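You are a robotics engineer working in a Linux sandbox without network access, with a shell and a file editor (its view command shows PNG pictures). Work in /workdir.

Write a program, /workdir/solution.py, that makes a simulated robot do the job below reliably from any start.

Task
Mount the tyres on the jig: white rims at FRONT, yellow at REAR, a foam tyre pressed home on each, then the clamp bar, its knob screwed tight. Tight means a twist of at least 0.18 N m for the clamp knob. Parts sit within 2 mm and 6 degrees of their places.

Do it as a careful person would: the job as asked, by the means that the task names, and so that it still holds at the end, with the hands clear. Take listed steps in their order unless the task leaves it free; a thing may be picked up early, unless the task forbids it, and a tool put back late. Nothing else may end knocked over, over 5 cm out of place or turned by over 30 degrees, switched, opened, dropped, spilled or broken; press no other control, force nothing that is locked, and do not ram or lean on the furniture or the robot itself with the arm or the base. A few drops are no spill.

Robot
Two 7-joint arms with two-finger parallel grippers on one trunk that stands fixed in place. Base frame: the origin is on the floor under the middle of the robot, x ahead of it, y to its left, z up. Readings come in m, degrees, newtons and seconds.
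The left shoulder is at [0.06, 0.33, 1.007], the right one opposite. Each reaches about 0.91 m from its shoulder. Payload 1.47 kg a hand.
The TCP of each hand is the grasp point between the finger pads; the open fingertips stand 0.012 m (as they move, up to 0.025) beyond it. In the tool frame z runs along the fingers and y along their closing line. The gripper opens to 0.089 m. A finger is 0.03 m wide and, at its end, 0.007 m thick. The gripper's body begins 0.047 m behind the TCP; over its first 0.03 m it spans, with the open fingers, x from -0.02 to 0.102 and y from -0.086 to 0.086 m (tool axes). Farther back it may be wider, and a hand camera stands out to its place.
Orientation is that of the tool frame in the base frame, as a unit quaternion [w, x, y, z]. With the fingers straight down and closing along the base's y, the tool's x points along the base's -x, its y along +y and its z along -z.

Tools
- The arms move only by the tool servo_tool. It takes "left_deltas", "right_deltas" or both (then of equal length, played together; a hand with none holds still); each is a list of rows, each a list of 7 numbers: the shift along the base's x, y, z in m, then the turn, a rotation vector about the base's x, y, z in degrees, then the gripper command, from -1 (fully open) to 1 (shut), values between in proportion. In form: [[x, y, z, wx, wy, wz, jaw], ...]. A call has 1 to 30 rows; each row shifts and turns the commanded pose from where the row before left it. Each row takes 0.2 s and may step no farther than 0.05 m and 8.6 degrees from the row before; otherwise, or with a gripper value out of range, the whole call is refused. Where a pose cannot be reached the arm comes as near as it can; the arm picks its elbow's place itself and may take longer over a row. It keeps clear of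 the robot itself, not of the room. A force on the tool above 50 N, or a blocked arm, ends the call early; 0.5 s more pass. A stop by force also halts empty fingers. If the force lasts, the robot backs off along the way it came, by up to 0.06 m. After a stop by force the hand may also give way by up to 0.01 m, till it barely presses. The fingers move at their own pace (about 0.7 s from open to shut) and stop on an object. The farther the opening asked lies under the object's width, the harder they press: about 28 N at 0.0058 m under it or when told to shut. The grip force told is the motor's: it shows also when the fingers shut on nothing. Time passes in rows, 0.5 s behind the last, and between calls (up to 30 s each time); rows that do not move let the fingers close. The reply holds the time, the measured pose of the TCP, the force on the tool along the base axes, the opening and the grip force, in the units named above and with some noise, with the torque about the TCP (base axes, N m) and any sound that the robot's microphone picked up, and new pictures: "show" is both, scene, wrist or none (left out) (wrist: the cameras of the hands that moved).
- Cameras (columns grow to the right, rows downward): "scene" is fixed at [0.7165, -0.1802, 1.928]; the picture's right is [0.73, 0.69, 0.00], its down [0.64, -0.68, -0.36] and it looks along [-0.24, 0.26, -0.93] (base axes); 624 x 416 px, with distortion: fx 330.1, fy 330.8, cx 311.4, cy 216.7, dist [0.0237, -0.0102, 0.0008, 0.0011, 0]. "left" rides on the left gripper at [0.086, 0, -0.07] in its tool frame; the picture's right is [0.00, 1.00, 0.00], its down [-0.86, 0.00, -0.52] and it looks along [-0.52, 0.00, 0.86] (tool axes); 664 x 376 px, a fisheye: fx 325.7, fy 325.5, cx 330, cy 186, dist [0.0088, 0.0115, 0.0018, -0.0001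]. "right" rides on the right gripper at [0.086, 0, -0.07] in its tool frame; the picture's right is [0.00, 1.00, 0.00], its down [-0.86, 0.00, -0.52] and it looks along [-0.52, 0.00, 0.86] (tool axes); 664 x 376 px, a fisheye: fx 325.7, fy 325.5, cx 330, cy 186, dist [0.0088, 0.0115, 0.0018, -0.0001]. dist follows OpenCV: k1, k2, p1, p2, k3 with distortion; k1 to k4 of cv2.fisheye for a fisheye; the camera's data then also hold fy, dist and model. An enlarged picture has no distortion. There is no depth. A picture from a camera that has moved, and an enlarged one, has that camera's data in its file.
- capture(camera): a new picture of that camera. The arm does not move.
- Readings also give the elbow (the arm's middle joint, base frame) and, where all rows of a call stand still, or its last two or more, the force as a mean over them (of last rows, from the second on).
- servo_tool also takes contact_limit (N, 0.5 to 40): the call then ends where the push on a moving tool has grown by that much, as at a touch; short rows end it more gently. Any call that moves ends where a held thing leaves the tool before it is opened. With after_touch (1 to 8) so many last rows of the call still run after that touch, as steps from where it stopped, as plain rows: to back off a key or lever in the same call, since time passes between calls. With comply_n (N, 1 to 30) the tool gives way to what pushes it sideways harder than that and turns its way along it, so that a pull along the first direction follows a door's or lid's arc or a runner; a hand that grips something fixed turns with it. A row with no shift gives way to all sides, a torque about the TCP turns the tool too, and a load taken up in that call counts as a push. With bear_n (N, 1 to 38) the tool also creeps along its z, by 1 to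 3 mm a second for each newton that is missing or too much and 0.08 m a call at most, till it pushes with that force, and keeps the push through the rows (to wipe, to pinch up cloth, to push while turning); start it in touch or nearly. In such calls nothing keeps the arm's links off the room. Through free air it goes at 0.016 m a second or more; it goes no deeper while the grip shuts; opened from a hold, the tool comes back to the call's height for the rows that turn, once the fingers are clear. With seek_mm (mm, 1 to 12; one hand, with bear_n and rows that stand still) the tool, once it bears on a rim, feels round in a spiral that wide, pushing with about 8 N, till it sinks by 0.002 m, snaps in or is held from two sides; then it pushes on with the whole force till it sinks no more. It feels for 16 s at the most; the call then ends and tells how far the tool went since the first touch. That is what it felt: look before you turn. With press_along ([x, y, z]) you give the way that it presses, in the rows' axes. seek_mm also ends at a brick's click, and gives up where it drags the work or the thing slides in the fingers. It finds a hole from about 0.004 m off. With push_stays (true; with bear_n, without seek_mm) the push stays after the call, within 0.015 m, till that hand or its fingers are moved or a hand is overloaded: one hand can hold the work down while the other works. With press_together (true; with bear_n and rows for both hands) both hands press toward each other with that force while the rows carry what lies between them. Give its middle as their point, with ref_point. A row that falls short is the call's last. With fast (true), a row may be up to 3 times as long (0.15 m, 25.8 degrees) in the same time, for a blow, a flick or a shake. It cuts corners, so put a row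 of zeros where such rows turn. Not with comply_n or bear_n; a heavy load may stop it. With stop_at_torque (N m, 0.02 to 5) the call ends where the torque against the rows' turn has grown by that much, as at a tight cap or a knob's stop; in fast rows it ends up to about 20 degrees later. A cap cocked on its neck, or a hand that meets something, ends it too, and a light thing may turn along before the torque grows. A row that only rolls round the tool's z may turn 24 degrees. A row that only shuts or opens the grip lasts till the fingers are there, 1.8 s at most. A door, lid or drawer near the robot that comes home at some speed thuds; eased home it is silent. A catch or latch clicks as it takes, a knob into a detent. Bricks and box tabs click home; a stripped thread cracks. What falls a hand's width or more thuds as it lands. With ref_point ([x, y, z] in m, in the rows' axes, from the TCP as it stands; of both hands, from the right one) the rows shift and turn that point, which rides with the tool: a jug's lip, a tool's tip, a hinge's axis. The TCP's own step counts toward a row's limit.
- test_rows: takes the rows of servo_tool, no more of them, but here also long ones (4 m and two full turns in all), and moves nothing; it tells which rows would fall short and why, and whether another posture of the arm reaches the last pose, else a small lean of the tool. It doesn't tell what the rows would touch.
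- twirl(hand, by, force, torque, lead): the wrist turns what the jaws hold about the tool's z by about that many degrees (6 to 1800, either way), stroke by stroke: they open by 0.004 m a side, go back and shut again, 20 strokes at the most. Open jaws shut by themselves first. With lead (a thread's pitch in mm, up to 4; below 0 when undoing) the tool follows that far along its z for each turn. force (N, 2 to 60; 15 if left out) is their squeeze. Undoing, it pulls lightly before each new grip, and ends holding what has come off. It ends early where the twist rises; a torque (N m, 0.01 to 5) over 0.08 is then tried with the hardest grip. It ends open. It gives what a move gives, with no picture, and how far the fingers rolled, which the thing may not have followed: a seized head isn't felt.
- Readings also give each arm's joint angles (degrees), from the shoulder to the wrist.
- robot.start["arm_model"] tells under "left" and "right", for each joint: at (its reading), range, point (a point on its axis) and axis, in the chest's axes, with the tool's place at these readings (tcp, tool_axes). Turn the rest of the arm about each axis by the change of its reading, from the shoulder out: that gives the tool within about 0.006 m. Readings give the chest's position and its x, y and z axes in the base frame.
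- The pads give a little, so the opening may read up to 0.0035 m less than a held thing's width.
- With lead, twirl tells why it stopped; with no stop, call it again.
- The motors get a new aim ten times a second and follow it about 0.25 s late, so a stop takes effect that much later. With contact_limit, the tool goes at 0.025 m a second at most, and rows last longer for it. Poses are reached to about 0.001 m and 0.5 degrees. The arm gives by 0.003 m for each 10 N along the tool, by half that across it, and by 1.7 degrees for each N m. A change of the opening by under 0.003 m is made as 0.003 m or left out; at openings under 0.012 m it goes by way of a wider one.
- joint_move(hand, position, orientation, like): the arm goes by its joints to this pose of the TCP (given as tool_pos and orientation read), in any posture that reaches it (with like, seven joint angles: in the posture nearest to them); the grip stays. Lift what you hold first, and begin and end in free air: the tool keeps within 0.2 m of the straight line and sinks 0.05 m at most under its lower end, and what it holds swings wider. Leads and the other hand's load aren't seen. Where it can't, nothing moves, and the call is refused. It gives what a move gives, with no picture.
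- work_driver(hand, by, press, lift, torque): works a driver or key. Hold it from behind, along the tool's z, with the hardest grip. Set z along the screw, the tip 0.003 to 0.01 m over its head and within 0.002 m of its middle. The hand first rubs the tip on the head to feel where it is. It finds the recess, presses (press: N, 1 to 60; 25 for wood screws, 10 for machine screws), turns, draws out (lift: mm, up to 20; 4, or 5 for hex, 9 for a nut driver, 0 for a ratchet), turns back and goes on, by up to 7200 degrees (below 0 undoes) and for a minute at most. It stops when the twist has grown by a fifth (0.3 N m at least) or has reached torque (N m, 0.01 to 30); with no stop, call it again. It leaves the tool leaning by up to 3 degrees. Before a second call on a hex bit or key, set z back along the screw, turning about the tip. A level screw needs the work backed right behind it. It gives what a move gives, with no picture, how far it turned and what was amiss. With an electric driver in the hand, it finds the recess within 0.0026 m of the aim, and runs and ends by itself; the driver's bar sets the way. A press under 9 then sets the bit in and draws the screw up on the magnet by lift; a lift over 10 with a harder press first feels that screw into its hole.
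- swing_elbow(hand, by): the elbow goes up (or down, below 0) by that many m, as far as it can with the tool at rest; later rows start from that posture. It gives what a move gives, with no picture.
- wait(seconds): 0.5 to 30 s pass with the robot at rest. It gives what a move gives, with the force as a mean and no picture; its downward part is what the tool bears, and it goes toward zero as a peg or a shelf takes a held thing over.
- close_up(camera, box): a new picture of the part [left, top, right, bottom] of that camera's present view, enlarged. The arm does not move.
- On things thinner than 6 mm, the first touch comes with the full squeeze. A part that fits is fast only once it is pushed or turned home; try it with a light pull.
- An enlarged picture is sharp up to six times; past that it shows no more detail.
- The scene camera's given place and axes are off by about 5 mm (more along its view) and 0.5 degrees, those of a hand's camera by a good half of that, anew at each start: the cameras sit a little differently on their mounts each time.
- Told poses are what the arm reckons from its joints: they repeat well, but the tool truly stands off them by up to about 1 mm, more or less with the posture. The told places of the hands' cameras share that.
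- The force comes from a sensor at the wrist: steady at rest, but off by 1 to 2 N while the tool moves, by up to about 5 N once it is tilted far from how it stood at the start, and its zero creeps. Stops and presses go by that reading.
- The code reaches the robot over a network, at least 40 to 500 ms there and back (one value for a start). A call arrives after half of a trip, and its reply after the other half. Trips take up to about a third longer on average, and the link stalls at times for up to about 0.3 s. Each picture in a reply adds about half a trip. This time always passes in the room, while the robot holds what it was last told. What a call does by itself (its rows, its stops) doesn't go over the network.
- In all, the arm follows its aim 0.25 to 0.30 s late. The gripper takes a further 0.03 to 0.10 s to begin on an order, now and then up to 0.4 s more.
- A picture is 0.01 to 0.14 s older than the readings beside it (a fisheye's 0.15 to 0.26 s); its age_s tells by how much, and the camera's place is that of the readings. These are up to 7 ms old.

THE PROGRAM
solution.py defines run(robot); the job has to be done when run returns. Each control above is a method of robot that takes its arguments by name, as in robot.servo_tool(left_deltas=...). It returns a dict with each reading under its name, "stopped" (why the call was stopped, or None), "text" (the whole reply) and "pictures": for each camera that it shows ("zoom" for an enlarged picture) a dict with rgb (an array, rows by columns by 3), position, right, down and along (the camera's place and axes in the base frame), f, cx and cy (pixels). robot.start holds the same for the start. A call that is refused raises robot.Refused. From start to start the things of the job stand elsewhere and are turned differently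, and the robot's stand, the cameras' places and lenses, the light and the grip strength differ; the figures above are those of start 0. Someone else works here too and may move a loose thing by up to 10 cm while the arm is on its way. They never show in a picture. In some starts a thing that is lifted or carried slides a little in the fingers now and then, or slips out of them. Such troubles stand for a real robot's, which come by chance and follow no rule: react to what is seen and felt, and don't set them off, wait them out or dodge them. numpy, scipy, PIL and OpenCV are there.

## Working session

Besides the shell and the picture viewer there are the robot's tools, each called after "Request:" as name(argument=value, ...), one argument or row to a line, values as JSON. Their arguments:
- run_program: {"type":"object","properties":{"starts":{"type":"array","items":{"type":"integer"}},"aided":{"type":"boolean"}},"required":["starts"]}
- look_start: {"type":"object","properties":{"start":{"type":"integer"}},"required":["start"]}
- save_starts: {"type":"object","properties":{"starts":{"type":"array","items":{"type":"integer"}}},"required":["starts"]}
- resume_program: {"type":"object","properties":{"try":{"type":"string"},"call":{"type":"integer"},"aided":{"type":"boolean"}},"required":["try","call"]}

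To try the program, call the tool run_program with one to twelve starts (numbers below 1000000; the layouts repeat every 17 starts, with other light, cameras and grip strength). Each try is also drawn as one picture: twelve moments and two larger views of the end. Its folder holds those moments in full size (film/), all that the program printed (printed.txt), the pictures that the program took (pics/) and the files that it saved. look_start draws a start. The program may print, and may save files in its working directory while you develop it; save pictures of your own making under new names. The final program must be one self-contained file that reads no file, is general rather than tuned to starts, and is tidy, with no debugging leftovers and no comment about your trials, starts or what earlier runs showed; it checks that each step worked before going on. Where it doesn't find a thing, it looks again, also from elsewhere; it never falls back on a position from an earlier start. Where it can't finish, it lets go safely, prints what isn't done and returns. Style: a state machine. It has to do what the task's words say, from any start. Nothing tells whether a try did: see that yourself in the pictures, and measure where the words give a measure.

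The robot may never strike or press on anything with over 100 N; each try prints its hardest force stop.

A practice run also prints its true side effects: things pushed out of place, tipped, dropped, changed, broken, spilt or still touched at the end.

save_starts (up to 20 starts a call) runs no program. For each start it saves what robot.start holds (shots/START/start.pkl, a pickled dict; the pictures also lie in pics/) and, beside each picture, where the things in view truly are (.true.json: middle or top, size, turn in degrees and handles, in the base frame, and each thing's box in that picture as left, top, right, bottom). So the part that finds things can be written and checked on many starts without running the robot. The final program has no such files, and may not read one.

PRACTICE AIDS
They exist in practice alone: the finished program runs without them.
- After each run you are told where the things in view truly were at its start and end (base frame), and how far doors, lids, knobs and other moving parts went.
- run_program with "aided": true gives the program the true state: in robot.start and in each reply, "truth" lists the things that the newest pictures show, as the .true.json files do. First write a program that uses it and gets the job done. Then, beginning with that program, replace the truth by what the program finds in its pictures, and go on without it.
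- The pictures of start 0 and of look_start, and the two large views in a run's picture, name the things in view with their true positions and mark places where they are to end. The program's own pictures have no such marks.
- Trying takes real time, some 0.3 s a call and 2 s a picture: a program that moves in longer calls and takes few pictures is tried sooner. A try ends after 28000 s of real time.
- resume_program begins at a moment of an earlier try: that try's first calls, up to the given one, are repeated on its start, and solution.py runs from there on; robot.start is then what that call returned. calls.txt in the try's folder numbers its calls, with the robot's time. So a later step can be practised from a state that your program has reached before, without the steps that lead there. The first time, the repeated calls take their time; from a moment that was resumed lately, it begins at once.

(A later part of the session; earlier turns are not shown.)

```bash
cd /workdir && sed -n 520,1000p solution.py
```

```text
        return blue < 0.72 * np.minimum(red, green)
    if name == 'clamp knob':
        return np.maximum(green, blue) < 0.8 * red
    grey = rgb.min(-1) > 0.72 * rgb.max(-1)
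    return grey & (green < 1.6 * ground if name == 'foam tyre' else green > 1.15 * ground)


def name_by_colour(view, shape, frame):
    """The first name that suits a fitted part's colour, or None. Glare may bleach all but its walls."""
    on_part = carry(frame, np.vstack([circle(*ring, 40)[:, :3] for ring in shape.core]) * MM)
    beside = frame[:3, 3] + circle(60 * MM, 0, 60)[:, :3]
    rgb, around = (sample(view.rgb, view.pixels(points[None]))[0] for points in (on_part, beside))
    for name in SHAPES:
        enough = 0.2 if name in ('yellow rim', 'clamp knob') else 0.45
        if SHAPES[name] is shape and has_colour(name, rgb, np.median(around[:, 1])).mean() > enough:
            return name
    return None


def likely_places(view, shape, area, half_size):
    """Rough frames of whatever resembles a shape on an area of the bench."""
    level = raised(area, shape.height)
    if shape is BAR:
        rgb, points = view.plan(level, half_size, 2 * MM)
        grey = rgb.min(2)
        ground = np.median(grey[grey > 0]) if grey.any() else 1.0
        contrast, place, heading = best_slab(np.clip(2 * grey / ground - 2.3, 0, 1), points,
                                             (BAR.length + BAR.width, BAR.width), 6 * MM)
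        return [area @ pose(place, spin(heading))] if contrast > 0.15 else []
    rgb, points = view.plan(level, half_size, 1 * MM)
    field = edge_field(tone_of(rgb))
    spots = grid([34, 34], 1).reshape(69, 69, 2) @ [1, 1j]
    kernel = sum(np.exp(-0.5 * (np.abs(spots) - radius) ** 2) for radius in shape.rings)
    kernel = kernel * np.exp(2j * np.angle(spots)) / kernel.sum()
    match = cv2.filter2D(field[..., 0], -1, kernel.real) + cv2.filter2D(field[..., 1], -1, kernel.imag)
    peaks = (match == cv2.dilate(match, np.ones((25, 25)))) & (match > 0.25)
    return [area @ pose(place) for place in points[peaks][np.argsort(-match[peaks])[:10]]]


def find_parts(view, shapes, area, half_size):
    """The parts that stand on an area of the bench. Of two in one place the earlier shape wins."""
    found = []
    for shape in shapes:
        fits = [locate([view], shape, guess, (9 + shape.length / MM / 8, 9, 1, 0.3, 0.3), heading_of(guess))
                for guess in likely_places(view, shape, area, half_size) if name_by_colour(view, shape, guess)]
        for frame, score in sorted(fits, key=lambda fit: -fit[1]):
            part = Part(name_by_colour(view, shape, frame), frame)
            if part.name and score > WELL_SEEN and not any(part.overlaps(other) for other in found):
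                found.append(part)
    return found


def faces(frame):
    """Which of six ways a frame's z points."""
    return np.r_[frame[:3, 2], -frame[:3, 2]].argmax()


def likely_poses(view, name, point):
    """Rough frames of whatever resembles a round part, at any tilt, at about the height of a point."""
    shape, size = SHAPES[name].plain, 192
    scale = size / len(view.rgb)
    spectrum = fft2(cv2.resize(view.blurred_edges(round(0.6 / scale, 1)), (size, size)).view(np.complex64)[..., 0])
    rgb = cv2.resize(view.rgb, (size, size), interpolation=cv2.INTER_AREA)
    coloured = maximum_filter(has_colour(name, rgb, np.median(rgb[..., 1])),
                              int(shape.width / view.pixel_size(point) * scale))
    cells = np.dstack(np.meshgrid(np.arange(size), np.arange(size)))
    rays = view.on_level((cells + 0.5) / scale - 0.5, point[2]) - view.eye
    rays /= np.linalg.norm(rays, axis=2, keepdims=True)
    tilts = [spin(137.5 * k) @ turn([0, np.degrees(np.arccos(1 - k / 140)), 0])
             for k in range(140 if shape.reversible else 280)]
    # One picture can mistake which way a part faces, so each way keeps its own best matches.
    best, which, frames = np.zeros((6, size, size)), np.zeros((6, size, size), int), []
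    for distance in np.linalg.norm(point - view.eye) * 1.08 ** np.arange(-3, 4):
        possible = coloured & (np.abs(view.eye[2] + distance * rays[..., 2] - point[2]) < 35 * MM)
        for axes in tilts if possible.any() else []:
            frames.append(pose(view.eye + distance * view.axes[2], axes) @ pose([0, 0, -shape.height / 2]))
            _, pixels, normals = outline_seen(view, shape, frames[-1])
            kernel = np.zeros((size, size), np.complex64)
            np.add.at(kernel, tuple(np.round((pixels - view.centre) * scale).astype(int).T[::-1]),
                      doubled(normals) @ [1, 1j])
            kernel /= np.maximum(np.abs(kernel), 1)
            match = ifft2(spectrum * fft2(kernel).conj()).real * possible / (np.abs(kernel).sum() + 1) ** 0.7
            way = faces(axes)
            which[way][match > best[way]] = len(frames) - 1
            best[way] = np.maximum(best[way], match)
    peaks = (best == maximum_filter(best, (1, 9, 9))) & (best > 0)
    matches = zip(best[peaks], which[peaks], rays[np.nonzero(peaks)[1:]].tolist())
    return [turned_about(frames[k], np.degrees(np.cross(view.axes[2], ray)), view.eye)
            for _, k, ray in heapq.nlargest(80, matches)]


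def likely_bars(views, point):
    """Rough frames of the bar at any height, from where two cameras see its middle line."""
    lines = [(view.eye, carry(frame, [[-0.1, 0, BAR.height], [0.1, 0, BAR.height]]) - view.eye)
             for view in views for frame in likely_places(view, BAR, pose(point), (0.3, 0.3))]
    for (eye, sights), (other_eye, other_sights) in itertools.combinations(lines, 2):
        normal = np.cross(*other_sights)
        ends = eye + sights * ((other_eye - eye) @ normal / (sights @ normal))[:, None]
        if np.abs(ends[:, 2] - point[2]).max() < 0.08:
            x, y, z = ends[1] - ends[0]
            axes = spin(np.degrees(np.arctan2(y, x))) @ turn([0, -np.degrees(np.arctan2(z, np.hypot(x, y))), 0])
            yield pose(ends.mean(0), axes) @ pose([0, 0, -BAR.height])


def find_stray(views, name, point, known, floor):
    """A part of this name, other than the known ones, that lies near a point at any tilt; or None."""
    shape = SHAPES[name]

    def is_new(frame):
        """Whether it lies neither in the floor nor in or under a known part, and has the right colour."""
        part = Part(name, frame)
        return (part.bottom > floor - 12 * MM
                and all(part.middle[2] - other.middle[2] > (15 * MM if other.shape is shape else -7 * MM)
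                        for other in known if part.overlaps(other))
                and sum(name_by_colour(view, shape, frame) == name for view in views) > len(views) / 2)

    def slid(view, frame):
        """A frame moved along one camera's line of sight to where all pictures bear it out best."""
        shifts = np.outer(np.linspace(-0.2, 0.2, 81), Part(name, frame).middle - view.eye)
        scores = sum(support(other, other.blurred_edges(3), shape.plain, frame, shifts) for other in views)
        return scores.max(), pose(shifts[scores.argmax()]) @ frame

    if shape is BAR:
        fits = [locate(views, shape, guess, (25, 6, 12, 90, 5), heading_of(guess))
                for guess in likely_bars(views, point)]
    else:
        guesses = [slid(view, frame) for view in views for frame in likely_poses(view, name, point)]
        guesses = [frame for _, frame in sorted(guesses, key=lambda guess: -guess[0]) if is_new(frame)]
        ways = [faces(frame) for frame in guesses]
        fits = [locate(views, shape.plain, frame, (4, 4, 4, 16, 16))
                for rank, frame in enumerate(guesses) if rank < 8 or ways[:rank].count(ways[rank]) < 2]
        fits = [locate(views, shape, frame, (1, 1, 1, 1, 1)) for frame, score in fits if score > SEEN_BY_ALL]
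    for frame, _ in sorted(fits, key=lambda fit: -fit[1]):
        if all(support(view, view.edges, shape, frame) > SEEN_BY_ALL for view in views) and is_new(frame):
            if shape.reversible and tilt_of(frame) > 90:
                frame = frame @ pose([0, 0, shape.height], turn([180, 0, 0]))
            return Part(name, lifted_onto(floor, shape, frame), astray=True)
    return None


# ---------------------------------------------------------------- the arms

FULL_OPENING = 88.9 * MM
FINGER_HALF_WIDTH = 15 * MM
WRIST = (0.076, 0.247)      # its centre lies this far off the tool's axis and behind the TCP
ARM_REACH = 0.642           # from the shoulder to the wrist's centre
ROLL_RANGE = 150            # of the last joint, with some to spare
STIFFNESS = 1.7 / MM        # upright, in newtons


def finger_length(opening):
    """How far the fingertips stand beyond the TCP; they swing on links."""
    return np.sqrt(0.055 ** 2 - (opening / 2 - 0.009) ** 2) - 0.030


class Arm:
    def __init__(self, robot, name):
        self.robot, self.name = robot, name
        self.side = 1 if name == 'left' else -1
        self.shoulder = np.array([0.06, 0.33 * self.side, 1.007])
        self.asked = FULL_OPENING
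        self.snaps = 0
        self.note(robot.start)
        self.lens = robot.start['pictures'][name]
        told = View(self.lens)
        self.camera = np.linalg.inv(self.tool) @ pose(told.eye, told.axes.T)
        self.mount = np.zeros(6)    # the camera's mounting error
        self.jig = None             # the jig's frame by this arm's reckoning
        self.parked = False

    def note(self, reply):
        w, x, y, z = reply[self.name + '_orientation']
        self.tool = pose(reply[self.name + '_tool_pos'], Rotation.from_quat([x, y, z, w]).as_matrix())
        self.force = np.array(reply[self.name + '_force'])
        self.torque = np.array(reply[self.name + '_wrist_torque'])
        self.opening = reply[self.name + '_opening']
        self.joints = np.array(reply[self.name + '_joint angles'])
        self.stopped = reply.get('stopped')
        self.snaps += 'snap' in reply.get('text', '').partition('heard:')[2]

    @property
    def bench(self):
        """The bench's frame under the stud."""
        return raised(self.jig, -PLATE_HEIGHT)

    @property
    def contorted(self):
        """Whether the posture has wandered toward the ends of the joints."""
        return np.abs(self.joints[[0, 2, 4]]).max() > 100 or self.joints[3] < 10

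    def bearing(self, place):
        return np.degrees(np.arctan2(*(place - self.shoulder)[1::-1]))

    def stretch(self, tool):
        """How far a tool pose lies beyond the arm's reach; below 0 within it."""
        x, y, z = carry(np.linalg.inv(tool), self.shoulder)
        return np.hypot(np.hypot(x, y) - WRIST[0], z + WRIST[1]) - ARM_REACH

    def reaches(self, tool):
        """Whether the arm takes a tool pose with room left for corrections."""
        headings = heading_of(tool) - np.array([0, self.bearing(tool[:3, 3])])
        return self.stretch(tool) < -8 * MM and np.abs(headings).max() < ROLL_RANGE

    def within_reach(self, tool, spare=0.0):
        """The pose, drawn level toward the shoulder as far as needed."""
        inward = -spin(self.bearing(tool[:3, 3]))[:, 0]
        for shift in np.arange(0, 0.5, 2 * MM):
            drawn = pose(inward * shift) @ tool
            if self.stretch(drawn) <= -spare:
                return drawn
        raise Trouble(f'the {self.name} arm is too short')

    def send(self, steps, settle=1, **limits):
        """Play rows of shift and turn; False if something stopped them."""
        self.parked = False
        jaw = float(np.clip(1 - 2 * self.asked / FULL_OPENING, -1, 1))
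        rows = [[*map(float, step), jaw] for step in [*steps, *np.zeros((settle, 6))]]
        for first in range(0, len(rows), 30):
            self.note(self.robot.servo_tool(**{self.name + '_deltas': rows[first:first + 30]}, **limits))
            if self.stopped:
                return False
        return True

    def follow(self, goals, stride=0.04, pivot=(0, 0, 0), **limits):
        """Go through poses; False if something stopped the move."""
        tools = [self.tool, *map(self.within_reach, between([self.tool, *goals], stride, 8, pivot))]
        return self.send([np.r_[there[:3, 3] - here[:3, 3], turn_vector(there[:3, :3] @ here[:3, :3].T)]
                          for here, there in itertools.pairwise(tools)], **limits)

    def go(self, *goals, within=4 * MM, lever=0.04, **options):
        """Go through poses in free air, and repeat the last till all within lever of the TCP is near enough."""
        for _ in range(5):
            if not self.follow(goals, **options):
                raise Trouble(f'the {self.name} arm was {self.stopped}')
            if np.linalg.norm(self.force) > 15:
                raise Trouble(f'the {self.name} arm has met something')
            goals = goals[-1:]
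            shift = (goals[0][:3, 3] - self.tool[:3, 3]) * [1, 1, 0.5]
            swing = np.radians(turn_vector(goals[0][:3, :3] @ self.tool[:3, :3].T)) * [0.04, 0.04, lever]
            miss = max(np.linalg.norm(shift), np.linalg.norm(swing))
            if miss < within:
                return
        if miss > 4 * MM:
            raise Trouble(f'the {self.name} arm falls short of its goal')

    def bear(self, force):
        """Move up or down till the upward force on the tool is about this."""
        for _ in range(4):
            missing = force - self.force[2]
            if abs(missing) < 1.5:
                return
            rows = int(abs(missing) / 3) + 1
            self.send([np.r_[0, 0, -missing / STIFFNESS / rows, 0, 0, 0]] * rows)

    def twist(self, axis):
        """The torque on the tool about the upright through a point."""
        return self.torque[2] + np.cross(self.tool[:3, 3] - axis, self.force)[2]

    def grip(self, opening):
        self.asked = opening
        self.send([np.zeros(6)] * 2)

    def holds(self, width):
        return self.asked < width and abs(self.opening - width) < 5 * MM

    def look(self, point, radius):
        """An enlarged picture of a ball round a point."""
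        seen = carry(np.linalg.inv(self.tool @ self.camera), point)
        aside = np.hypot(*seen[:2]) + 1e-9
        middle = [self.lens['cx'], self.lens['cy']] + self.lens['f'] * np.arctan2(aside, seen[2]) * seen[:2] / aside
        size = np.array(self.lens['rgb'].shape[1::-1])
        half = int(np.clip(self.lens['f'] * np.arctan2(radius, np.linalg.norm(seen)), 60, size[1] // 2))
        middle = np.clip(middle, half, size - half).astype(int)
        reply = self.robot.close_up(camera=self.name, box=[*(middle - half).tolist(), *(middle + half).tolist()])
        return View(reply['pictures']['zoom']).corrected(self.mount)

    def viewpoint(self, point, distance, heading, lean):
        """The tool pose from which the camera looks at a point."""
        axes = attitude(heading, lean)
        return self.within_reach(pose(point - axes @ carry(self.camera, [0, 0, distance]), axes), 10 * MM)

    def rest_pose(self):
        return pose([0.32, 0.47 * self.side, 1.1], attitude(-30 * self.side, 0))

    def unfold(self):
        """Take the rest pose with the elbow up and the last joint near its middle."""
        rest = self.rest_pose()
        bearing = self.bearing(rest[:3, 3])
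        x, y, z, w = Rotation.from_matrix(rest[:3, :3]).as_quat().tolist()
        like = [-bearing * self.side, 0, 0, 110, 0, 80, (heading_of(rest) - bearing) * self.side]
        try:
            self.note(self.robot.joint_move(hand=self.name, position=rest[:3, 3].tolist(),
                                            orientation=[w, x, y, z], like=[float(q) for q in like]))
        except self.robot.Refused:
            self.go(rest, within=0.02)
        self.parked = True

    def rise(self, height):
        if self.tool[2, 3] < height:
            self.go(self.within_reach(raised(self.tool, height - self.tool[2, 3])), within=0.03)

    def park(self):
        if not self.parked:
            self.rise(1.0)
            self.go(self.rest_pose(), within=np.inf)
            self.unfold()


# ---------------------------------------------------------------- planning

PLAY = 8 * MM           # the fingers open this much wider than a part
HOVER = 15 * MM         # under empty fingers
HEADROOM = 10 * MM      # under carried parts
LANE = 85 * MM          # they travel at least this far in front of the stud
CROWDED_FROM = 0.14     # this far behind the jig other things may stand
LEANS = (-20, 55)       # that the hand can take close to the bench
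AWKWARD, HOPELESS = 12, 50      # costs of a plan


@dataclass(frozen=True)
class Step:
    name: str
    where: str
    y: float
    seat: float         # height of the part's underside above the plate in the end,
    entry: float        # and when it first meets the jig
    proud: float = 0.0  # it rests this far above its seat till it is pressed or screwed home

    def frame(self, jig):
        return jig @ pose([0, self.y, self.seat], spin(90))

    def __str__(self):
        return f'{self.name} on the {self.where}'


STEPS = (
    [Step('white rim' if y > 0 else 'yellow rim', f'{peg} peg', y, 0, AXLE_TOP) for peg, y in PEGS.items()]
    + [Step('foam tyre', f'{peg} rim', y, 1.5 * MM, WHEEL_TOP, 1 * MM) for peg, y in PEGS.items()]
    + [Step('clamp bar', 'wheels', 0, WHEEL_TOP, STUD_TOP),
       Step('clamp knob', 'stud', 0, WHEEL_TOP + BAR.height, STUD_TOP, THREAD_LENGTH)])


@dataclass
class Plan:
    cost: float
    arm: Arm
    part: Part
    grip: np.ndarray    # the tool in the part's frame
    goal: np.ndarray    # the part's frame when it is let go
    final: bool = True  # else it is only stood on the bench, to be taken anew


def aligned(frame, like, symmetry):
    """A part's frame, turned as near to the heading of another as its symmetry allows."""
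    angle = heading_of(np.linalg.inv(frame) @ like)
    return frame @ pose([0, 0, 0], spin(angle - wrap(angle, symmetry) if symmetry else angle))


def grip_pose(shape, heading, lean):
    """The tool in the frame of the part that it holds."""
    axes = attitude(heading, lean)
    short = shape.floor + shape.bite * abs(axes[2, 2]) + FINGER_HALF_WIDTH * abs(axes[2, 0])
    middle = short if abs(lean) <= 90 else shape.height - short
    return pose([0, 0, middle] - axes[:, 2] * (finger_length(shape.width) - shape.bite), axes)


@functools.cache
def hand_points(opening):
    """Points on the fingers, knuckles, body and camera, in the tool's frame."""
    inner, tip = opening / 2 / MM, finger_length(opening) / MM
    pieces = [(np.linspace(-15, 15, 5), (inner, inner + 8.5), tip - np.linspace(0, 40, 5)),
              ((-15, 0, 15), [inner + 17], [tip - 42]),
              ((-20, 20), np.linspace(0, inner + 42, 4), [-47]),
              ((60, 102), (0, 45), [-47])]
    half = np.array([point for piece in pieces for point in itertools.product(*piece)]) * MM
    return np.vstack([half, half * [1, -1, 1]])


def obstacles(jig, parts):
    """Upright rounded blocks: the frame on top, the half size of the core, the radius round it."""
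    blocks = [(jig @ pose([PLATE_MIDDLE, 0, 0]), (PLATE_SIZE[1] / 2, PLATE_SIZE[0] / 2), 0)]
    posts = [(0, STUD_TOP), (PIN_Y, PIN_TOP), (-PIN_Y, PIN_TOP)] + [(y, AXLE_TOP) for y in PEGS.values()]
    blocks += [(jig @ pose([0, y, top]), (0, 0), 4 * MM) for y, top in posts]
    return blocks + [(pose([*part.middle[:2], part.top], spin(heading_of(part.frame))),
                      (part.shape.length / 2, 0), part.shape.width / 2) for part in parts]


def distances(points, blocks):
    """How far points lie beside, and how far above, each block."""
    beside, above = [], []
    for frame, half_size, radius in blocks:
        local = carry(np.linalg.inv(frame), points)
        beyond = np.abs(local[..., :2]) - half_size
        beside.append(np.linalg.norm(np.maximum(beyond, 0), axis=-1) + np.minimum(beyond.max(-1), 0) - radius)
        above.append(local[..., 2])
    return np.array(beside), np.array(above)


def clearance(clouds, blocks):
    """For each cloud of points, its distance from the nearest block."""
    return np.maximum(*distances(clouds, blocks)).min((0, -1))


def above(arm, tool, part):
    """A tool pose, lifted along the fingers' faces till they clear the part and the jig."""
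    lift = max(part.top, arm.jig[2, 3] + STUD_TOP) + HOVER - carry(tool, hand_points(part.shape.width))[:, 2].min()
    up = [0, 0, 1] - tool[:3, 1] * tool[2, 1]
    return pose(up / up[2] * max(lift, 0)) @ tool


def route(arm, end, points, blocks):
    """Tool poses that take points on the tool along the jig's near side, low over all in their way."""
    lane = [pose([min(0, arm.jig[0, 3] - LANE - tool[0, 3]), 0, 0]) @ tool
            for tool in (arm.tool, end) if apart(arm.tool, end) > 60 * MM]
    tools = [arm.tool, *between([arm.tool, *lane, end], 0.035, 7.5)]
    clouds = np.array([carry(tool, points) for tool in tools])
    beside, over = distances(clouds, blocks)
    over = np.minimum(np.where(beside < 15 * MM, over, np.inf).min(0), clouds[..., 2] - arm.bench[2, 3] - RIM.height)
    heights = maximum_filter(np.array(tools)[:, 2, 3] + HEADROOM - over.min(1), 3)
    return [raised(tool, height - tool[2, 3]) for tool, height in zip(tools, heights)]


class Planner:
    """Finds the least awkward ways for one arm to handle one part among the others."""

    def __init__(self, arm, part, others, failed):
        self.arm, self.part, self.shape = arm, part, part.shape
        self.blocks = obstacles(arm.jig, others)
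        self.failed = failed    # tool poses at which something went wrong
        self.turns = np.arange(0, 360, 180 if part.shape.length else 7.5)

    def grips(self, lean, shift):
        return np.array([pose(np.array(shift) * MM) @ grip_pose(self.shape, t, lean) for t in self.turns])

    def costs(self, tools):
        """How awkward each tool pose is; infinite where the arm can't take it and lift from it."""
        arm = self.arm
        points = np.array([carry(tool, hand_points(self.shape.width + PLAY)) for tool in tools])
        room = clearance(points, self.blocks) / MM
        overhang = (points[..., 0].max(1) - arm.jig[0, 3] - CROWDED_FROM) / MM
        slopes = np.abs(tools[:, 2, 1])     # of the closing line
        costs = (np.maximum(8 - room, 0) ** 2 / 8 + np.maximum(overhang, 0) / 5 + 20 * slopes
                 + np.linalg.norm(tools[:, :3, 3] - arm.shoulder, axis=1))
        for other in self.failed:
            costs += 1.5 * (np.abs(tools - other)[:, :3].max(1) < [0.3, 0.3, 0.3, 0.02]).all(1)
        free = (room > 1) & (points[..., 2].min(1) > arm.bench[2, 3]) & (slopes < 0.35)
        return np.where([clear and LEANS[0] - 1 < lean_of(tool) < LEANS[1] + 1
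                         and arm.reaches(tool) and arm.reaches(above(arm, tool, self.part))
                         for tool, clear in zip(tools, free)], costs, np.inf)

    def mounting(self, target):
        """The plan that brings the part straight to a target frame."""
        arm, shape, turns = self.arm, self.shape, self.turns
        source = aligned(self.part.frame, target, shape.symmetry)
        unsuited = (turns[:, None] - turns) % (360 if shape.length else shape.symmetry or 7.5) != 0
        inward = np.sign(arm.jig[1, 3] - target[1, 3] - 10 * MM * arm.side)
        best = Plan(np.inf, arm, self.part, None, None)
        for lean, shift in itertools.product(range(0, 41, 10), shape.grips):
            base_cost = lean / 8 + np.linalg.norm(shift) ** 0.5
            if base_cost >= best.cost:
                continue
            grips = self.grips(lean, shift)
            picks, places = source @ grips, target @ grips
            # With the camera toward the jig's middle the lettering shows beside the part.
            place_costs = self.costs(places) + 1 - places[:, 1, 0] * inward
            swings = np.subtract.outer(*[[heading_of(tool) for tool in tools] for tools in (picks, places)])
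            costs = base_cost + self.costs(picks)[:, None] + place_costs + np.abs(swings) / 200
            costs[unsuited] = np.inf
            i, j = np.unravel_index(costs.argmin(), costs.shape)
            if costs[i, j] < best.cost:
                grip = np.linalg.inv(self.part.frame) @ picks[i]
                best = Plan(costs[i, j], arm, self.part, grip, places[j] @ np.linalg.inv(grip))
        return best

    def parking(self, grip, cost=0.0):
        """The plan that stands the part, held so, on a free spot as upright as the hand allows."""
        arm, hull = self.arm, self.shape.hull
        axes = attitude(-90 * arm.side, np.clip(lean_of(grip), *LEANS)) @ grip[:3, :3].T
        lowest = (np.vstack([hull, carry(grip, hand_points(self.shape.width + PLAY))]) @ axes[2]).min()
        spots = arm.bench[:3, 3] + [-0.115, 0, 0.1 * MM - lowest] + grid([0.015, 0.3, 0], [0.015, 0.05, 1])
        frames = np.array([pose(spot, axes) for spot in spots])
```

```bash
cd /workdir && sed -n 1000,1482p solution.py
```

```text
        frames = np.array([pose(spot, axes) for spot in spots])
        room = distances(np.array([carry(frame, hull) for frame in frames]), self.blocks)[0].min((0, -1)) / MM
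        costs = (np.minimum(self.costs(frames @ grip), HOPELESS) + np.maximum(20 - room, 0) / 2
                 + 4 * np.linalg.norm(spots - arm.bench[:3, 3], axis=1))
        goal = frames[costs.argmin()]
        return Plan(cost + costs.min(), arm, self.part, grip, goal, final=False)

    def righting(self):
        """The plan that takes the part as it lies and parks it."""
        options = []
        for lean, shift in itertools.product(range(-170, 171, 10), self.shape.grips):
            grips = self.grips(lean, shift)
            costs = (self.costs(self.part.frame @ grips) + np.linalg.norm(shift) ** 0.5
                     + abs(lean - np.clip(lean, *LEANS)) / 6 + abs(lean) / 40)
            options.append((costs.min(), grips[costs.argmin()]))
        cost, grip = min(options, key=lambda option: option[0])
        return self.parking(grip, cost)

    def dragging(self):
        """The short level shift after which the part has room and is best taken."""
        part = self.part
        tools = pose([*part.middle[:2], part.bottom], spin(heading_of(part.frame))) @ self.grips(0, (0, 0, 0))

        def cost(shift):
            beside, over = distances(carry(part.frame, self.shape.hull) + shift, self.blocks)
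            room = np.where(over < -3 * MM, beside, np.inf).min() / MM
            grip_cost = self.costs(pose(shift) @ tools).min()
            return min(grip_cost, HOPELESS) - min(room, 20) + (shift[0] + np.linalg.norm(shift)) / MM / 10

        return min((shift for shift in grid([0.031, 0.031, 0], [0.015, 0.015, 1]) if shift.any()), key=cost)


# ---------------------------------------------------------------- the job

SQUEEZE = 12 * MM       # the fingers are asked to close this far under a part's width
TWIST_ASKED, TWIST_AIMED_AT = 0.18, 0.26    # N m
MOST_SETBACKS, MOST_STATES = 20, 300


class State(enum.Enum):
    """Each state is a method of Job that returns the next state."""
    FIND_JIG = 'find_jig'
    CALIBRATE = 'calibrate'
    SURVEY = 'survey'
    SEARCH = 'search'
    CHOOSE = 'choose'
    DRAG = 'drag'
    APPROACH = 'approach'
    GRASP = 'grasp'
    CARRY = 'carry'
    SET_DOWN = 'set_down'
    SEAT = 'seat'
    PRESS = 'press'
    SCREW = 'screw'
    RELEASE = 'release'
    CHECK = 'check'
    RECOVER = 'recover'
    FINISH = 'finish'


class Job:
    def __init__(self, robot):
        self.robot = robot
        self.troubles = (Trouble, robot.Refused, ValueError)    # the last comes from a fit that breaks down
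        self.arms = [Arm(robot, 'left'), Arm(robot, 'right')]
        self.to_do = list(STEPS)
        self.loose, self.mounted = [], []
        self.jig_guesses = self.guess_jig()
        self.rough_jig = None
        self.spots = []         # where a lost part is still to be searched for
        self.failed = []        # tool poses at which the present step went wrong
        self.plan = None
        self.held = None        # the part's frame in the tool's
        self.goal = None        # the plan's goal as seen from the hand's present posture
        self.unloaded = 0.0     # the upward force on the tool before the part touched
        self.carrying = False   # the part is in the hand and not yet on its seat
        self.fast = False       # it has been pressed or screwed home

    @property
    def step(self):
        return self.to_do[0]

    def run(self):
        state, setbacks = State.FIND_JIG, 0
        for _ in range(MOST_STATES):
            if state is State.FINISH or (setbacks > MOST_SETBACKS and not self.carrying):
                break
            setbacks += state in (State.RECOVER, State.DRAG, State.SET_DOWN)
            try:
                state = getattr(self, state.value)()
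            except self.troubles as trouble:
                print(f'{state.name}: {trouble}')
                state = State.FIND_JIG if self.arms[-1].jig is None else State.RECOVER
        self.finish()

    # ---- helpers

    def use(self, arm):
        """Clear the way for an arm, and set its posture right if need be."""
        for other in self.arms:
            if other is not arm or arm.contorted:
                other.park()
        return arm

    def arm_near(self, point):
        return self.use(min(self.arms, key=lambda arm: np.linalg.norm(point - arm.shoulder)))

    def guess_jig(self):
        """Rough frames of the jig, from the scene camera first and then from the hands."""
        def overviews():
            height, width = self.robot.start['pictures']['scene']['rgb'].shape[:2]
            yield View(self.robot.close_up(camera='scene', box=[0, 0, width, height])['pictures']['zoom'])
            for y in (0.05, -0.05, 0.3, -0.3):
                point = np.array([0.55, y, BENCH_HEIGHT])
                arm = self.arm_near(point)
                arm.go(arm.viewpoint(point, 0.45, 0, 31), within=0.01)
                yield arm.look(point, 1)

        for arm in self.arms:
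            arm.unfold()
        for view in overviews():
            jig = spot_jig(view)
            if jig is not None:
                yield jig
                yield jig @ pose([2 * PLATE_MIDDLE, 0, 0], spin(180))

    def record(self, parts):
        """Enter parts in the list of loose ones; True if any was not known to be there."""
        news = False
        for part in parts:
            known = [other for other in self.loose if other.overlaps(part)]
            if any(other.overlaps(part) for other in self.mounted) or any(
                    other.name == part.name and apart(other.frame, part.frame) < 6 * MM for other in known):
                continue
            self.loose = [other for other in self.loose if other not in known] + [part]
            news = True
        return news

    def missing(self):
        """The names of the parts still needed whose places are not all known."""
        needed, known = [step.name for step in self.to_do], [part.name for part in self.loose]
        return [name for name in SHAPES if known.count(name) < needed.count(name)]

    def others(self, part):
        return [other for other in self.loose + self.mounted if other is not part]

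    def planner(self, arm, part):
        return Planner(arm, part, self.others(part), self.failed)

    def search_from(self, point):
        """Begin a search at a point; it goes on over the nearest spots of the bench."""
        first = np.r_[point[:2], self.arms[0].jig[2, 3] + 20 * MM]
        rest = np.r_[self.arms[0].jig[:2, 3], first[2]] + grid([0.12, 0.42, 0], [0.12, 0.14, 1])
        self.spots = [first, *sorted(rest, key=lambda spot: np.linalg.norm(spot - first))]
        return State.SEARCH

    def lose(self):
        """Forget the part in question and search for it where it was last."""
        part, self.plan = self.plan.part, None
        self.loose.remove(part)
        return self.search_from(part.middle)

    def hover(self, tool):
        """Bring the empty hand above a pose, doing the turn on the near side of the jig."""
        arm = self.plan.arm
        tool = arm.within_reach(above(arm, tool, self.plan.part))
        near = [pose([min(0, arm.jig[0, 3] - end[0, 3]), 0, 0]) @ end for end in (arm.tool, tool)]
        arm.go(*near, tool)

    def sight(self, guess, leeway):
        """Look at the part in question: its frame (None if it isn't there) and the picture."""
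        arm, shape = self.plan.arm, self.plan.part.shape
        view = arm.look(carry(guess, [0, 0, shape.height / 2]), 0.13)
        frame, score = locate([view], shape, guess, leeway, heading_of(arm.tool))
        return frame if score > STILL_SEEN else None, view

    def sight_goal(self, view):
        """Take the goal from the lettering in this picture, so that the arm's own errors drop out."""
        jig = self.plan.arm.jig
        letters, pixels = read_letters(view, jig, 4 * MM)
        if len(letters) >= 3:
            self.goal = fit_jig([(view, letters, pixels)], jig, 1)[0] @ np.linalg.inv(jig) @ self.plan.goal

    def measure_held(self):
        """See how the part sits in the fingers and where its goal lies."""
        arm = self.plan.arm
        frame, view = self.sight(arm.tool @ self.held, (7, 3, 7, 1.5, 7))
        if frame is None or not arm.holds(self.plan.part.shape.width):
            raise Trouble(f'the {self.plan.part.name} is not in the fingers as it was taken')
        self.held = np.linalg.inv(arm.tool) @ frame
        self.sight_goal(view)

    def gap(self):
        """How far the held part stands above its goal."""
        return (self.plan.arm.tool @ self.held)[2, 3] - self.goal[2, 3]

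    def let_go(self):
        arm, part = self.plan.arm, self.plan.part
        self.carrying = False
        arm.grip(part.shape.width + PLAY)
        arm.go(arm.within_reach(above(arm, arm.tool, part)), within=0.02)

    def fastening(self):
        """The state that follows once the part rests on its seat."""
        self.plan.part.frame = raised(self.goal, self.step.proud)
        return {'foam tyre': State.PRESS, 'clamp knob': State.SCREW}.get(self.step.name, State.RELEASE)

    # ---- states

    def find_jig(self):
        self.rough_jig = next(self.jig_guesses, None)
        return State.FINISH if self.rough_jig is None else State.CALIBRATE

    def calibrate(self):
        """Each arm reads the jig's lettering from several sides."""
        for arm in self.arms:
            self.use(arm)
            arm.mount, arm.jig, readings = np.zeros(6), None, []
            for y, heading, lean in ((0, -60, 31), (0.04, -90, 0), (0.05, 0, 0), (0.04, 90, 0),
                                     (0.03, 60, 31), (-0.05, -70, 15)):
                point = carry(self.rough_jig, LETTER_ROW) + [0, y * arm.side, 0]
                arm.go(arm.viewpoint(point, 0.22, heading * arm.side, lean), within=0.01)
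                view = arm.look(point, 0.13)
                letters, pixels = read_letters(view, self.rough_jig, 25 * MM)
                if len(letters) >= 5:
                    readings.append((view, letters, pixels))
                    self.rough_jig, mount, miss = fit_jig(readings, self.rough_jig, 20, 3)
            if len(readings) < 4 or miss > 0.8:
                raise Trouble("the jig's lettering can't be read")
            arm.jig, arm.mount = self.rough_jig, mount
        return State.SURVEY

    def survey(self):
        """Look over the bench till all parts are known."""
        for x, y in ((-0.1, -0.28), (-0.1, 0), (-0.1, 0.28), (-0.02, 0.14), (-0.02, -0.14),
                     (-0.02, -0.42), (-0.02, 0.42)):
            if self.missing():
                point = self.arms[0].bench[:3, 3] + [x, y, 0]
                arm = self.arm_near(point)
                arm.go(arm.viewpoint(point, 0.42, 0, 31), within=0.01)
                area = pose(arm.bench[:3, 3] + [0, y, 0])
                self.record(find_parts(arm.look(point, 1), (RIM, TYRE, KNOB, BAR), area, (0.26, 0.3)))
        return State.CHOOSE

    def search(self):
        """Look at the next spot from three sides, for a part that may lie at any tilt and height."""
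        name = self.step.name
        if not self.spots:
            if any(part.name == name for part in self.loose):
                return State.CHOOSE
            print(f'no loose {name} is to be found')
            return State.FINISH
        point, views = self.spots.pop(0), []
        arm = self.arm_near(point)
        arm.asked = FULL_OPENING
        arm.rise(point[2] + 0.1)
        for heading, lean in ((-70, 5), (0, 40), (70, 5)):
            arm.go(arm.viewpoint(point, 0.33, heading, lean), within=0.01)
            views.append(arm.look(point, 0.16))
        part = find_stray(views, name, point, self.loose + self.mounted, arm.bench[2, 3])
        if part:
            self.loose.append(part)
        return State.SEARCH if not part and name in self.missing() else State.CHOOSE

    def choose(self):
        """Pick the part, the arm and the grip. A part gone astray comes first: it may lie in the way."""
        parts = [part for part in self.loose if part.name == self.step.name]
        if not parts:
            return self.search_from(self.arms[0].jig[:3, 3])
        planners = [self.planner(arm, part) for arm in self.arms
                    for part in [part for part in parts if part.astray] or parts]
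        plans = [planner.mounting(self.step.frame(planner.arm.jig)) for planner in planners]
        if min(plan.cost for plan in plans) > AWKWARD:
            plans += [replace(plan, cost=plan.cost + AWKWARD) for plan in map(Planner.righting, planners)]
        self.plan = min(plans, key=lambda plan: plan.cost)
        return State.APPROACH if self.plan.cost < HOPELESS else State.DRAG

    def drag(self):
        """Set the shut fingertips on a part that they can't get round, and draw it toward free space."""
        part = self.plan.part
        arm = self.plan.arm = self.arm_near(part.middle)
        tip = pose([*part.middle[:2], arm.bench[2, 3] + 2 * MM], attitude(arm.bearing(part.middle), 20))
        tool = tip @ pose([FINGER_HALF_WIDTH, 0, -finger_length(0)])
        shift = self.planner(arm, part).dragging()
        arm.asked = 0
        self.hover(tool)
        arm.follow([tool], stride=3 * MM, contact_limit=4)
        arm.follow([pose(shift) @ arm.tool], stride=2 * MM, bear_n=5, press_along=[0, 0, -1])
        arm.rise(arm.tool[2, 3] + 40 * MM)
        return self.lose()

    def approach(self):
        """Hover over the part and see whether it and its neighbours still lie as known."""
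        arm, part = self.use(self.plan.arm), self.plan.part
        arm.asked = part.shape.width + PLAY
        self.hover(part.frame @ self.plan.grip)
        frame, view = self.sight(part.frame, (7, 7, 4, 3, 3) if part.astray else (7, 7, 2, 0.5, 0.5))
        around = find_parts(view, (RIM, TYRE, KNOB), pose([*part.middle[:2], arm.bench[2, 3]]), (0.15, 0.15))
        if frame is None or name_by_colour(view, part.shape, frame) not in (part.name, None):
            search = self.lose()
            self.record([] if part.astray else around)
            return search if part.astray or part.name in self.missing() else State.CHOOSE
        turned = np.linalg.norm(turn_vector(part.frame[:3, :3].T @ frame[:3, :3])) > 6
        part.frame = lifted_onto(arm.bench[2, 3] - 0.5 * MM, part.shape, frame)
        news = self.record([other for other in around if not other.overlaps(part)])
        return State.CHOOSE if news or turned else State.GRASP

    def grasp(self):
        arm, part, grip = self.plan.arm, self.plan.part, self.plan.grip
        tool = part.frame @ grip
        arm.go(arm.within_reach(above(arm, tool, part)), within=1.2 * MM)
        arm.follow([tool @ pose([0, 0, part.shape.sink])], stride=5 * MM, contact_limit=6)
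        if arm.tool[2, 3] > tool[2, 3] + 3 * MM:
            raise Trouble(f'the fingers met something on the way to the {part.name}')
        frame, _ = self.sight(part.frame, (4, 4, 3, 2, 2) if part.astray else (4, 4, 2, 0.5, 0.5))
        if frame is None:
            raise Trouble(f'the {part.name} is not between the fingers')
        self.unloaded, part.astray = arm.force[2], True
        arm.grip(part.shape.width - SQUEEZE)
        if not arm.holds(part.shape.width):
            raise Trouble(f'the fingers did not close on the {part.name}')
        # The closing fingers have centred and squared it.
        seen = np.linalg.inv(arm.tool) @ frame
        self.held = aligned(pose(seen[:3, 3] * [1, 0, 1], grip[:3, :3].T), seen, 0)
        self.goal, self.fast, arm.snaps = self.plan.goal, False, 0
        if (self.step.proud and self.plan.final and apart(frame, self.goal) < 4 * MM and tilt_of(frame) < 4
                and self.gap() < self.step.proud + 3 * MM):
            return self.fastening()
        self.carrying = True
        return State.CARRY

    def carry(self):
        """Lift the part by feel and bring it above its goal."""
        arm, part = self.plan.arm, self.plan.part
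        points = np.vstack([hand_points(part.shape.width), carry(self.held, part.shape.hull)])
        way = route(arm, self.plan.goal @ np.linalg.inv(self.held), points, obstacles(arm.jig, self.others(part)))
        if not arm.follow(way[:1], stride=5 * MM, contact_limit=12):
            raise Trouble(f'the {arm.name} arm was {arm.stopped}')
        arm.go(*way)
        if not self.plan.final:
            return State.SET_DOWN
        self.measure_held()
        return State.SEAT

    def set_down(self):
        """Lower the part by feel onto whatever is below it, and leave it there."""
        arm, part = self.plan.arm, self.plan.part
        self.carrying = False
        part.frame = arm.tool @ self.held
        arm.follow([raised(arm.tool, arm.bench[2, 3] - part.bottom - 8 * MM)], stride=3 * MM, contact_limit=4)
        part.frame = arm.tool @ self.held
        self.let_go()
        return self.lose()

    def seat(self):
        """Aim from just above and lower by feel; where the part catches, lift and aim a little aside."""
        arm, step, shape = self.plan.arm, self.step, self.plan.part.shape
        hover = step.entry - step.seat + 4 * MM

        def tool(height, aside=(0, 0)):
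            return pose([*np.multiply(aside, MM), height]) @ self.goal @ np.linalg.inv(self.held)

        for aside in ((0, 0), (0, 0), (1, 0), (-1, 0), (0, 1), (0, -1)):
            arm.go(tool(hover), within=1.5 * MM, stride=0.015)
            self.measure_held()
            arm.go(tool(hover, aside), within=0.6 * MM, lever=max(shape.length, shape.width) / 2)
            self.unloaded = arm.force[2]
            arm.follow([tool(step.proud - 4 * MM, aside)], stride=2.5 * MM, contact_limit=7)
            if not arm.holds(shape.width):
                raise Trouble(f'the {step.name} left the fingers')
            if self.gap() < step.proud + 2.2 * MM:
                self.carrying = False
                return self.fastening()
            arm.bear(self.unloaded)
        raise Trouble(f'the {step.name} does not go down')

    def press(self):
        """Push the tyre home; harder if its snap was not heard."""
        arm = self.plan.arm
        arm.bear(self.unloaded + 15)
        if arm.snaps == 0:
            arm.bear(self.unloaded + 28)
        self.fast = arm.snaps > 0 or (self.gap() < 2 * MM and arm.force[2] > self.unloaded + 20)
        return State.RELEASE

    def screw(self):
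        """Turn the knob clockwise in long strokes, and once it resists in short ones till it is tight."""
        arm = self.plan.arm
        arm.bear(self.unloaded + 3)
        start, travel = arm.tool, np.clip(self.gap(), 0, THREAD_LENGTH)
        pivot = self.held[:3, 3] * [1, 0, 1]
        axis = carry(start, pivot)

        def tool(angle, turned):
            return raised(turned_about(start, [0, 0, angle], axis), -min(THREAD_PITCH * turned / 360, travel))

        def limit(way):
            angle = 0
            while abs(heading_of(start) + angle) < 170 and arm.reaches(tool(angle + way, 0)):
                angle += way
            return angle

        first, last = limit(5), limit(-5)
        angle, turned, zero, twists = 0, 0, arm.twist(axis), []
        while len(twists) < 4 or np.mean(twists[-4:]) < TWIST_AIMED_AT:
            if len(twists) > 24 or first - last < 30 or turned > 360 * (THREAD_LENGTH / THREAD_PITCH + 4):
                break
            if angle - last < 15:
                arm.grip(KNOB.width + PLAY)
                arm.go(tool(first, turned), within=1 * MM, pivot=pivot)
                angle, zero = first, arm.twist(axis)
                arm.grip(KNOB.width - SQUEEZE)
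                if not arm.holds(KNOB.width):
                    raise Trouble('the fingers did not close on the knob')
            stroke, limits = (15, {}) if twists else (angle - last, {'stop_at_torque': 0.2})
            arm.follow([tool(angle - stroke, turned + stroke)], pivot=pivot, settle=0, **limits)
            reached = heading_of(arm.tool) - heading_of(start)
            if not arm.stopped and reached > angle - stroke + 8:
                last = reached + 5      # the arm turns no farther
            angle, turned = reached, turned + max(angle - reached, 5)
            twists.append(arm.twist(axis) - zero)
            if not arm.stopped and max(twists[-4:]) < 0.08:
                twists = []
        self.fast = len(twists) >= 4 and np.mean(twists[-4:]) >= TWIST_ASKED
        return State.RELEASE

    def release(self):
        arm = self.plan.arm
        if arm.force[2] > self.unloaded + 4:
            arm.bear(self.unloaded + 2)
        self.let_go()
        return State.CHECK

    def check(self):
        """See that the part has stayed where it belongs."""
        part = self.plan.part
        frame, view = self.sight(raised(self.goal, 2 * MM), (3, 3, 6, 0.5, 0.5))
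        self.sight_goal(view)
        if frame is None:
            raise Trouble(f'the {part.name} is not seen in its place')
        part.frame = frame
        askew = part.shape.symmetry and abs(wrap(heading_of(frame) - heading_of(self.goal), part.shape.symmetry))
        if apart(frame, self.goal) > 2 * MM or frame[2, 3] > self.goal[2, 3] + 2.5 * MM or askew > 4.5:
            raise Trouble(f'the {part.name} is not seated')
        if self.step.proud and not self.fast:
            raise Trouble(f'the {part.name} is not fast yet')
        part.frame = self.plan.goal
        self.loose.remove(part)
        self.mounted.append(part)
        self.to_do.pop(0)
        self.plan, self.failed = None, []
        return State.CHOOSE if self.to_do else State.FINISH

    def recover(self):
        """Empty the hand, on a free spot if it can get there. A part that it has handled is looked for anew."""
        plan = self.plan
        if plan is None:
            return State.SEARCH if self.spots else State.CHOOSE
        if plan.grip is not None:
            self.failed += [plan.part.frame @ plan.grip, plan.goal @ plan.grip]
        if self.carrying:
            plan.part.frame = plan.arm.tool @ self.held
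        if self.carrying and plan.arm.holds(plan.part.shape.width):
            if not plan.final:
                return State.SET_DOWN
            self.plan = self.planner(plan.arm, plan.part).parking(np.linalg.inv(self.held))
            return State.CARRY
        self.let_go()
        return self.lose() if plan.part.astray else State.CHOOSE

    def finish(self):
        """Leave with empty hands and tell what is left."""
        moves = [self.set_down if self.carrying else self.let_go] if self.plan else []
        for move in moves + [arm.park for arm in self.arms]:
            try:
                move()
            except self.troubles as trouble:
                print(f'FINISH: {trouble}')
        print('Not done: ' + '; '.join(map(str, self.to_do)) if self.to_do else 'All parts are mounted.')


def run(robot):
    Job(robot).run()
```

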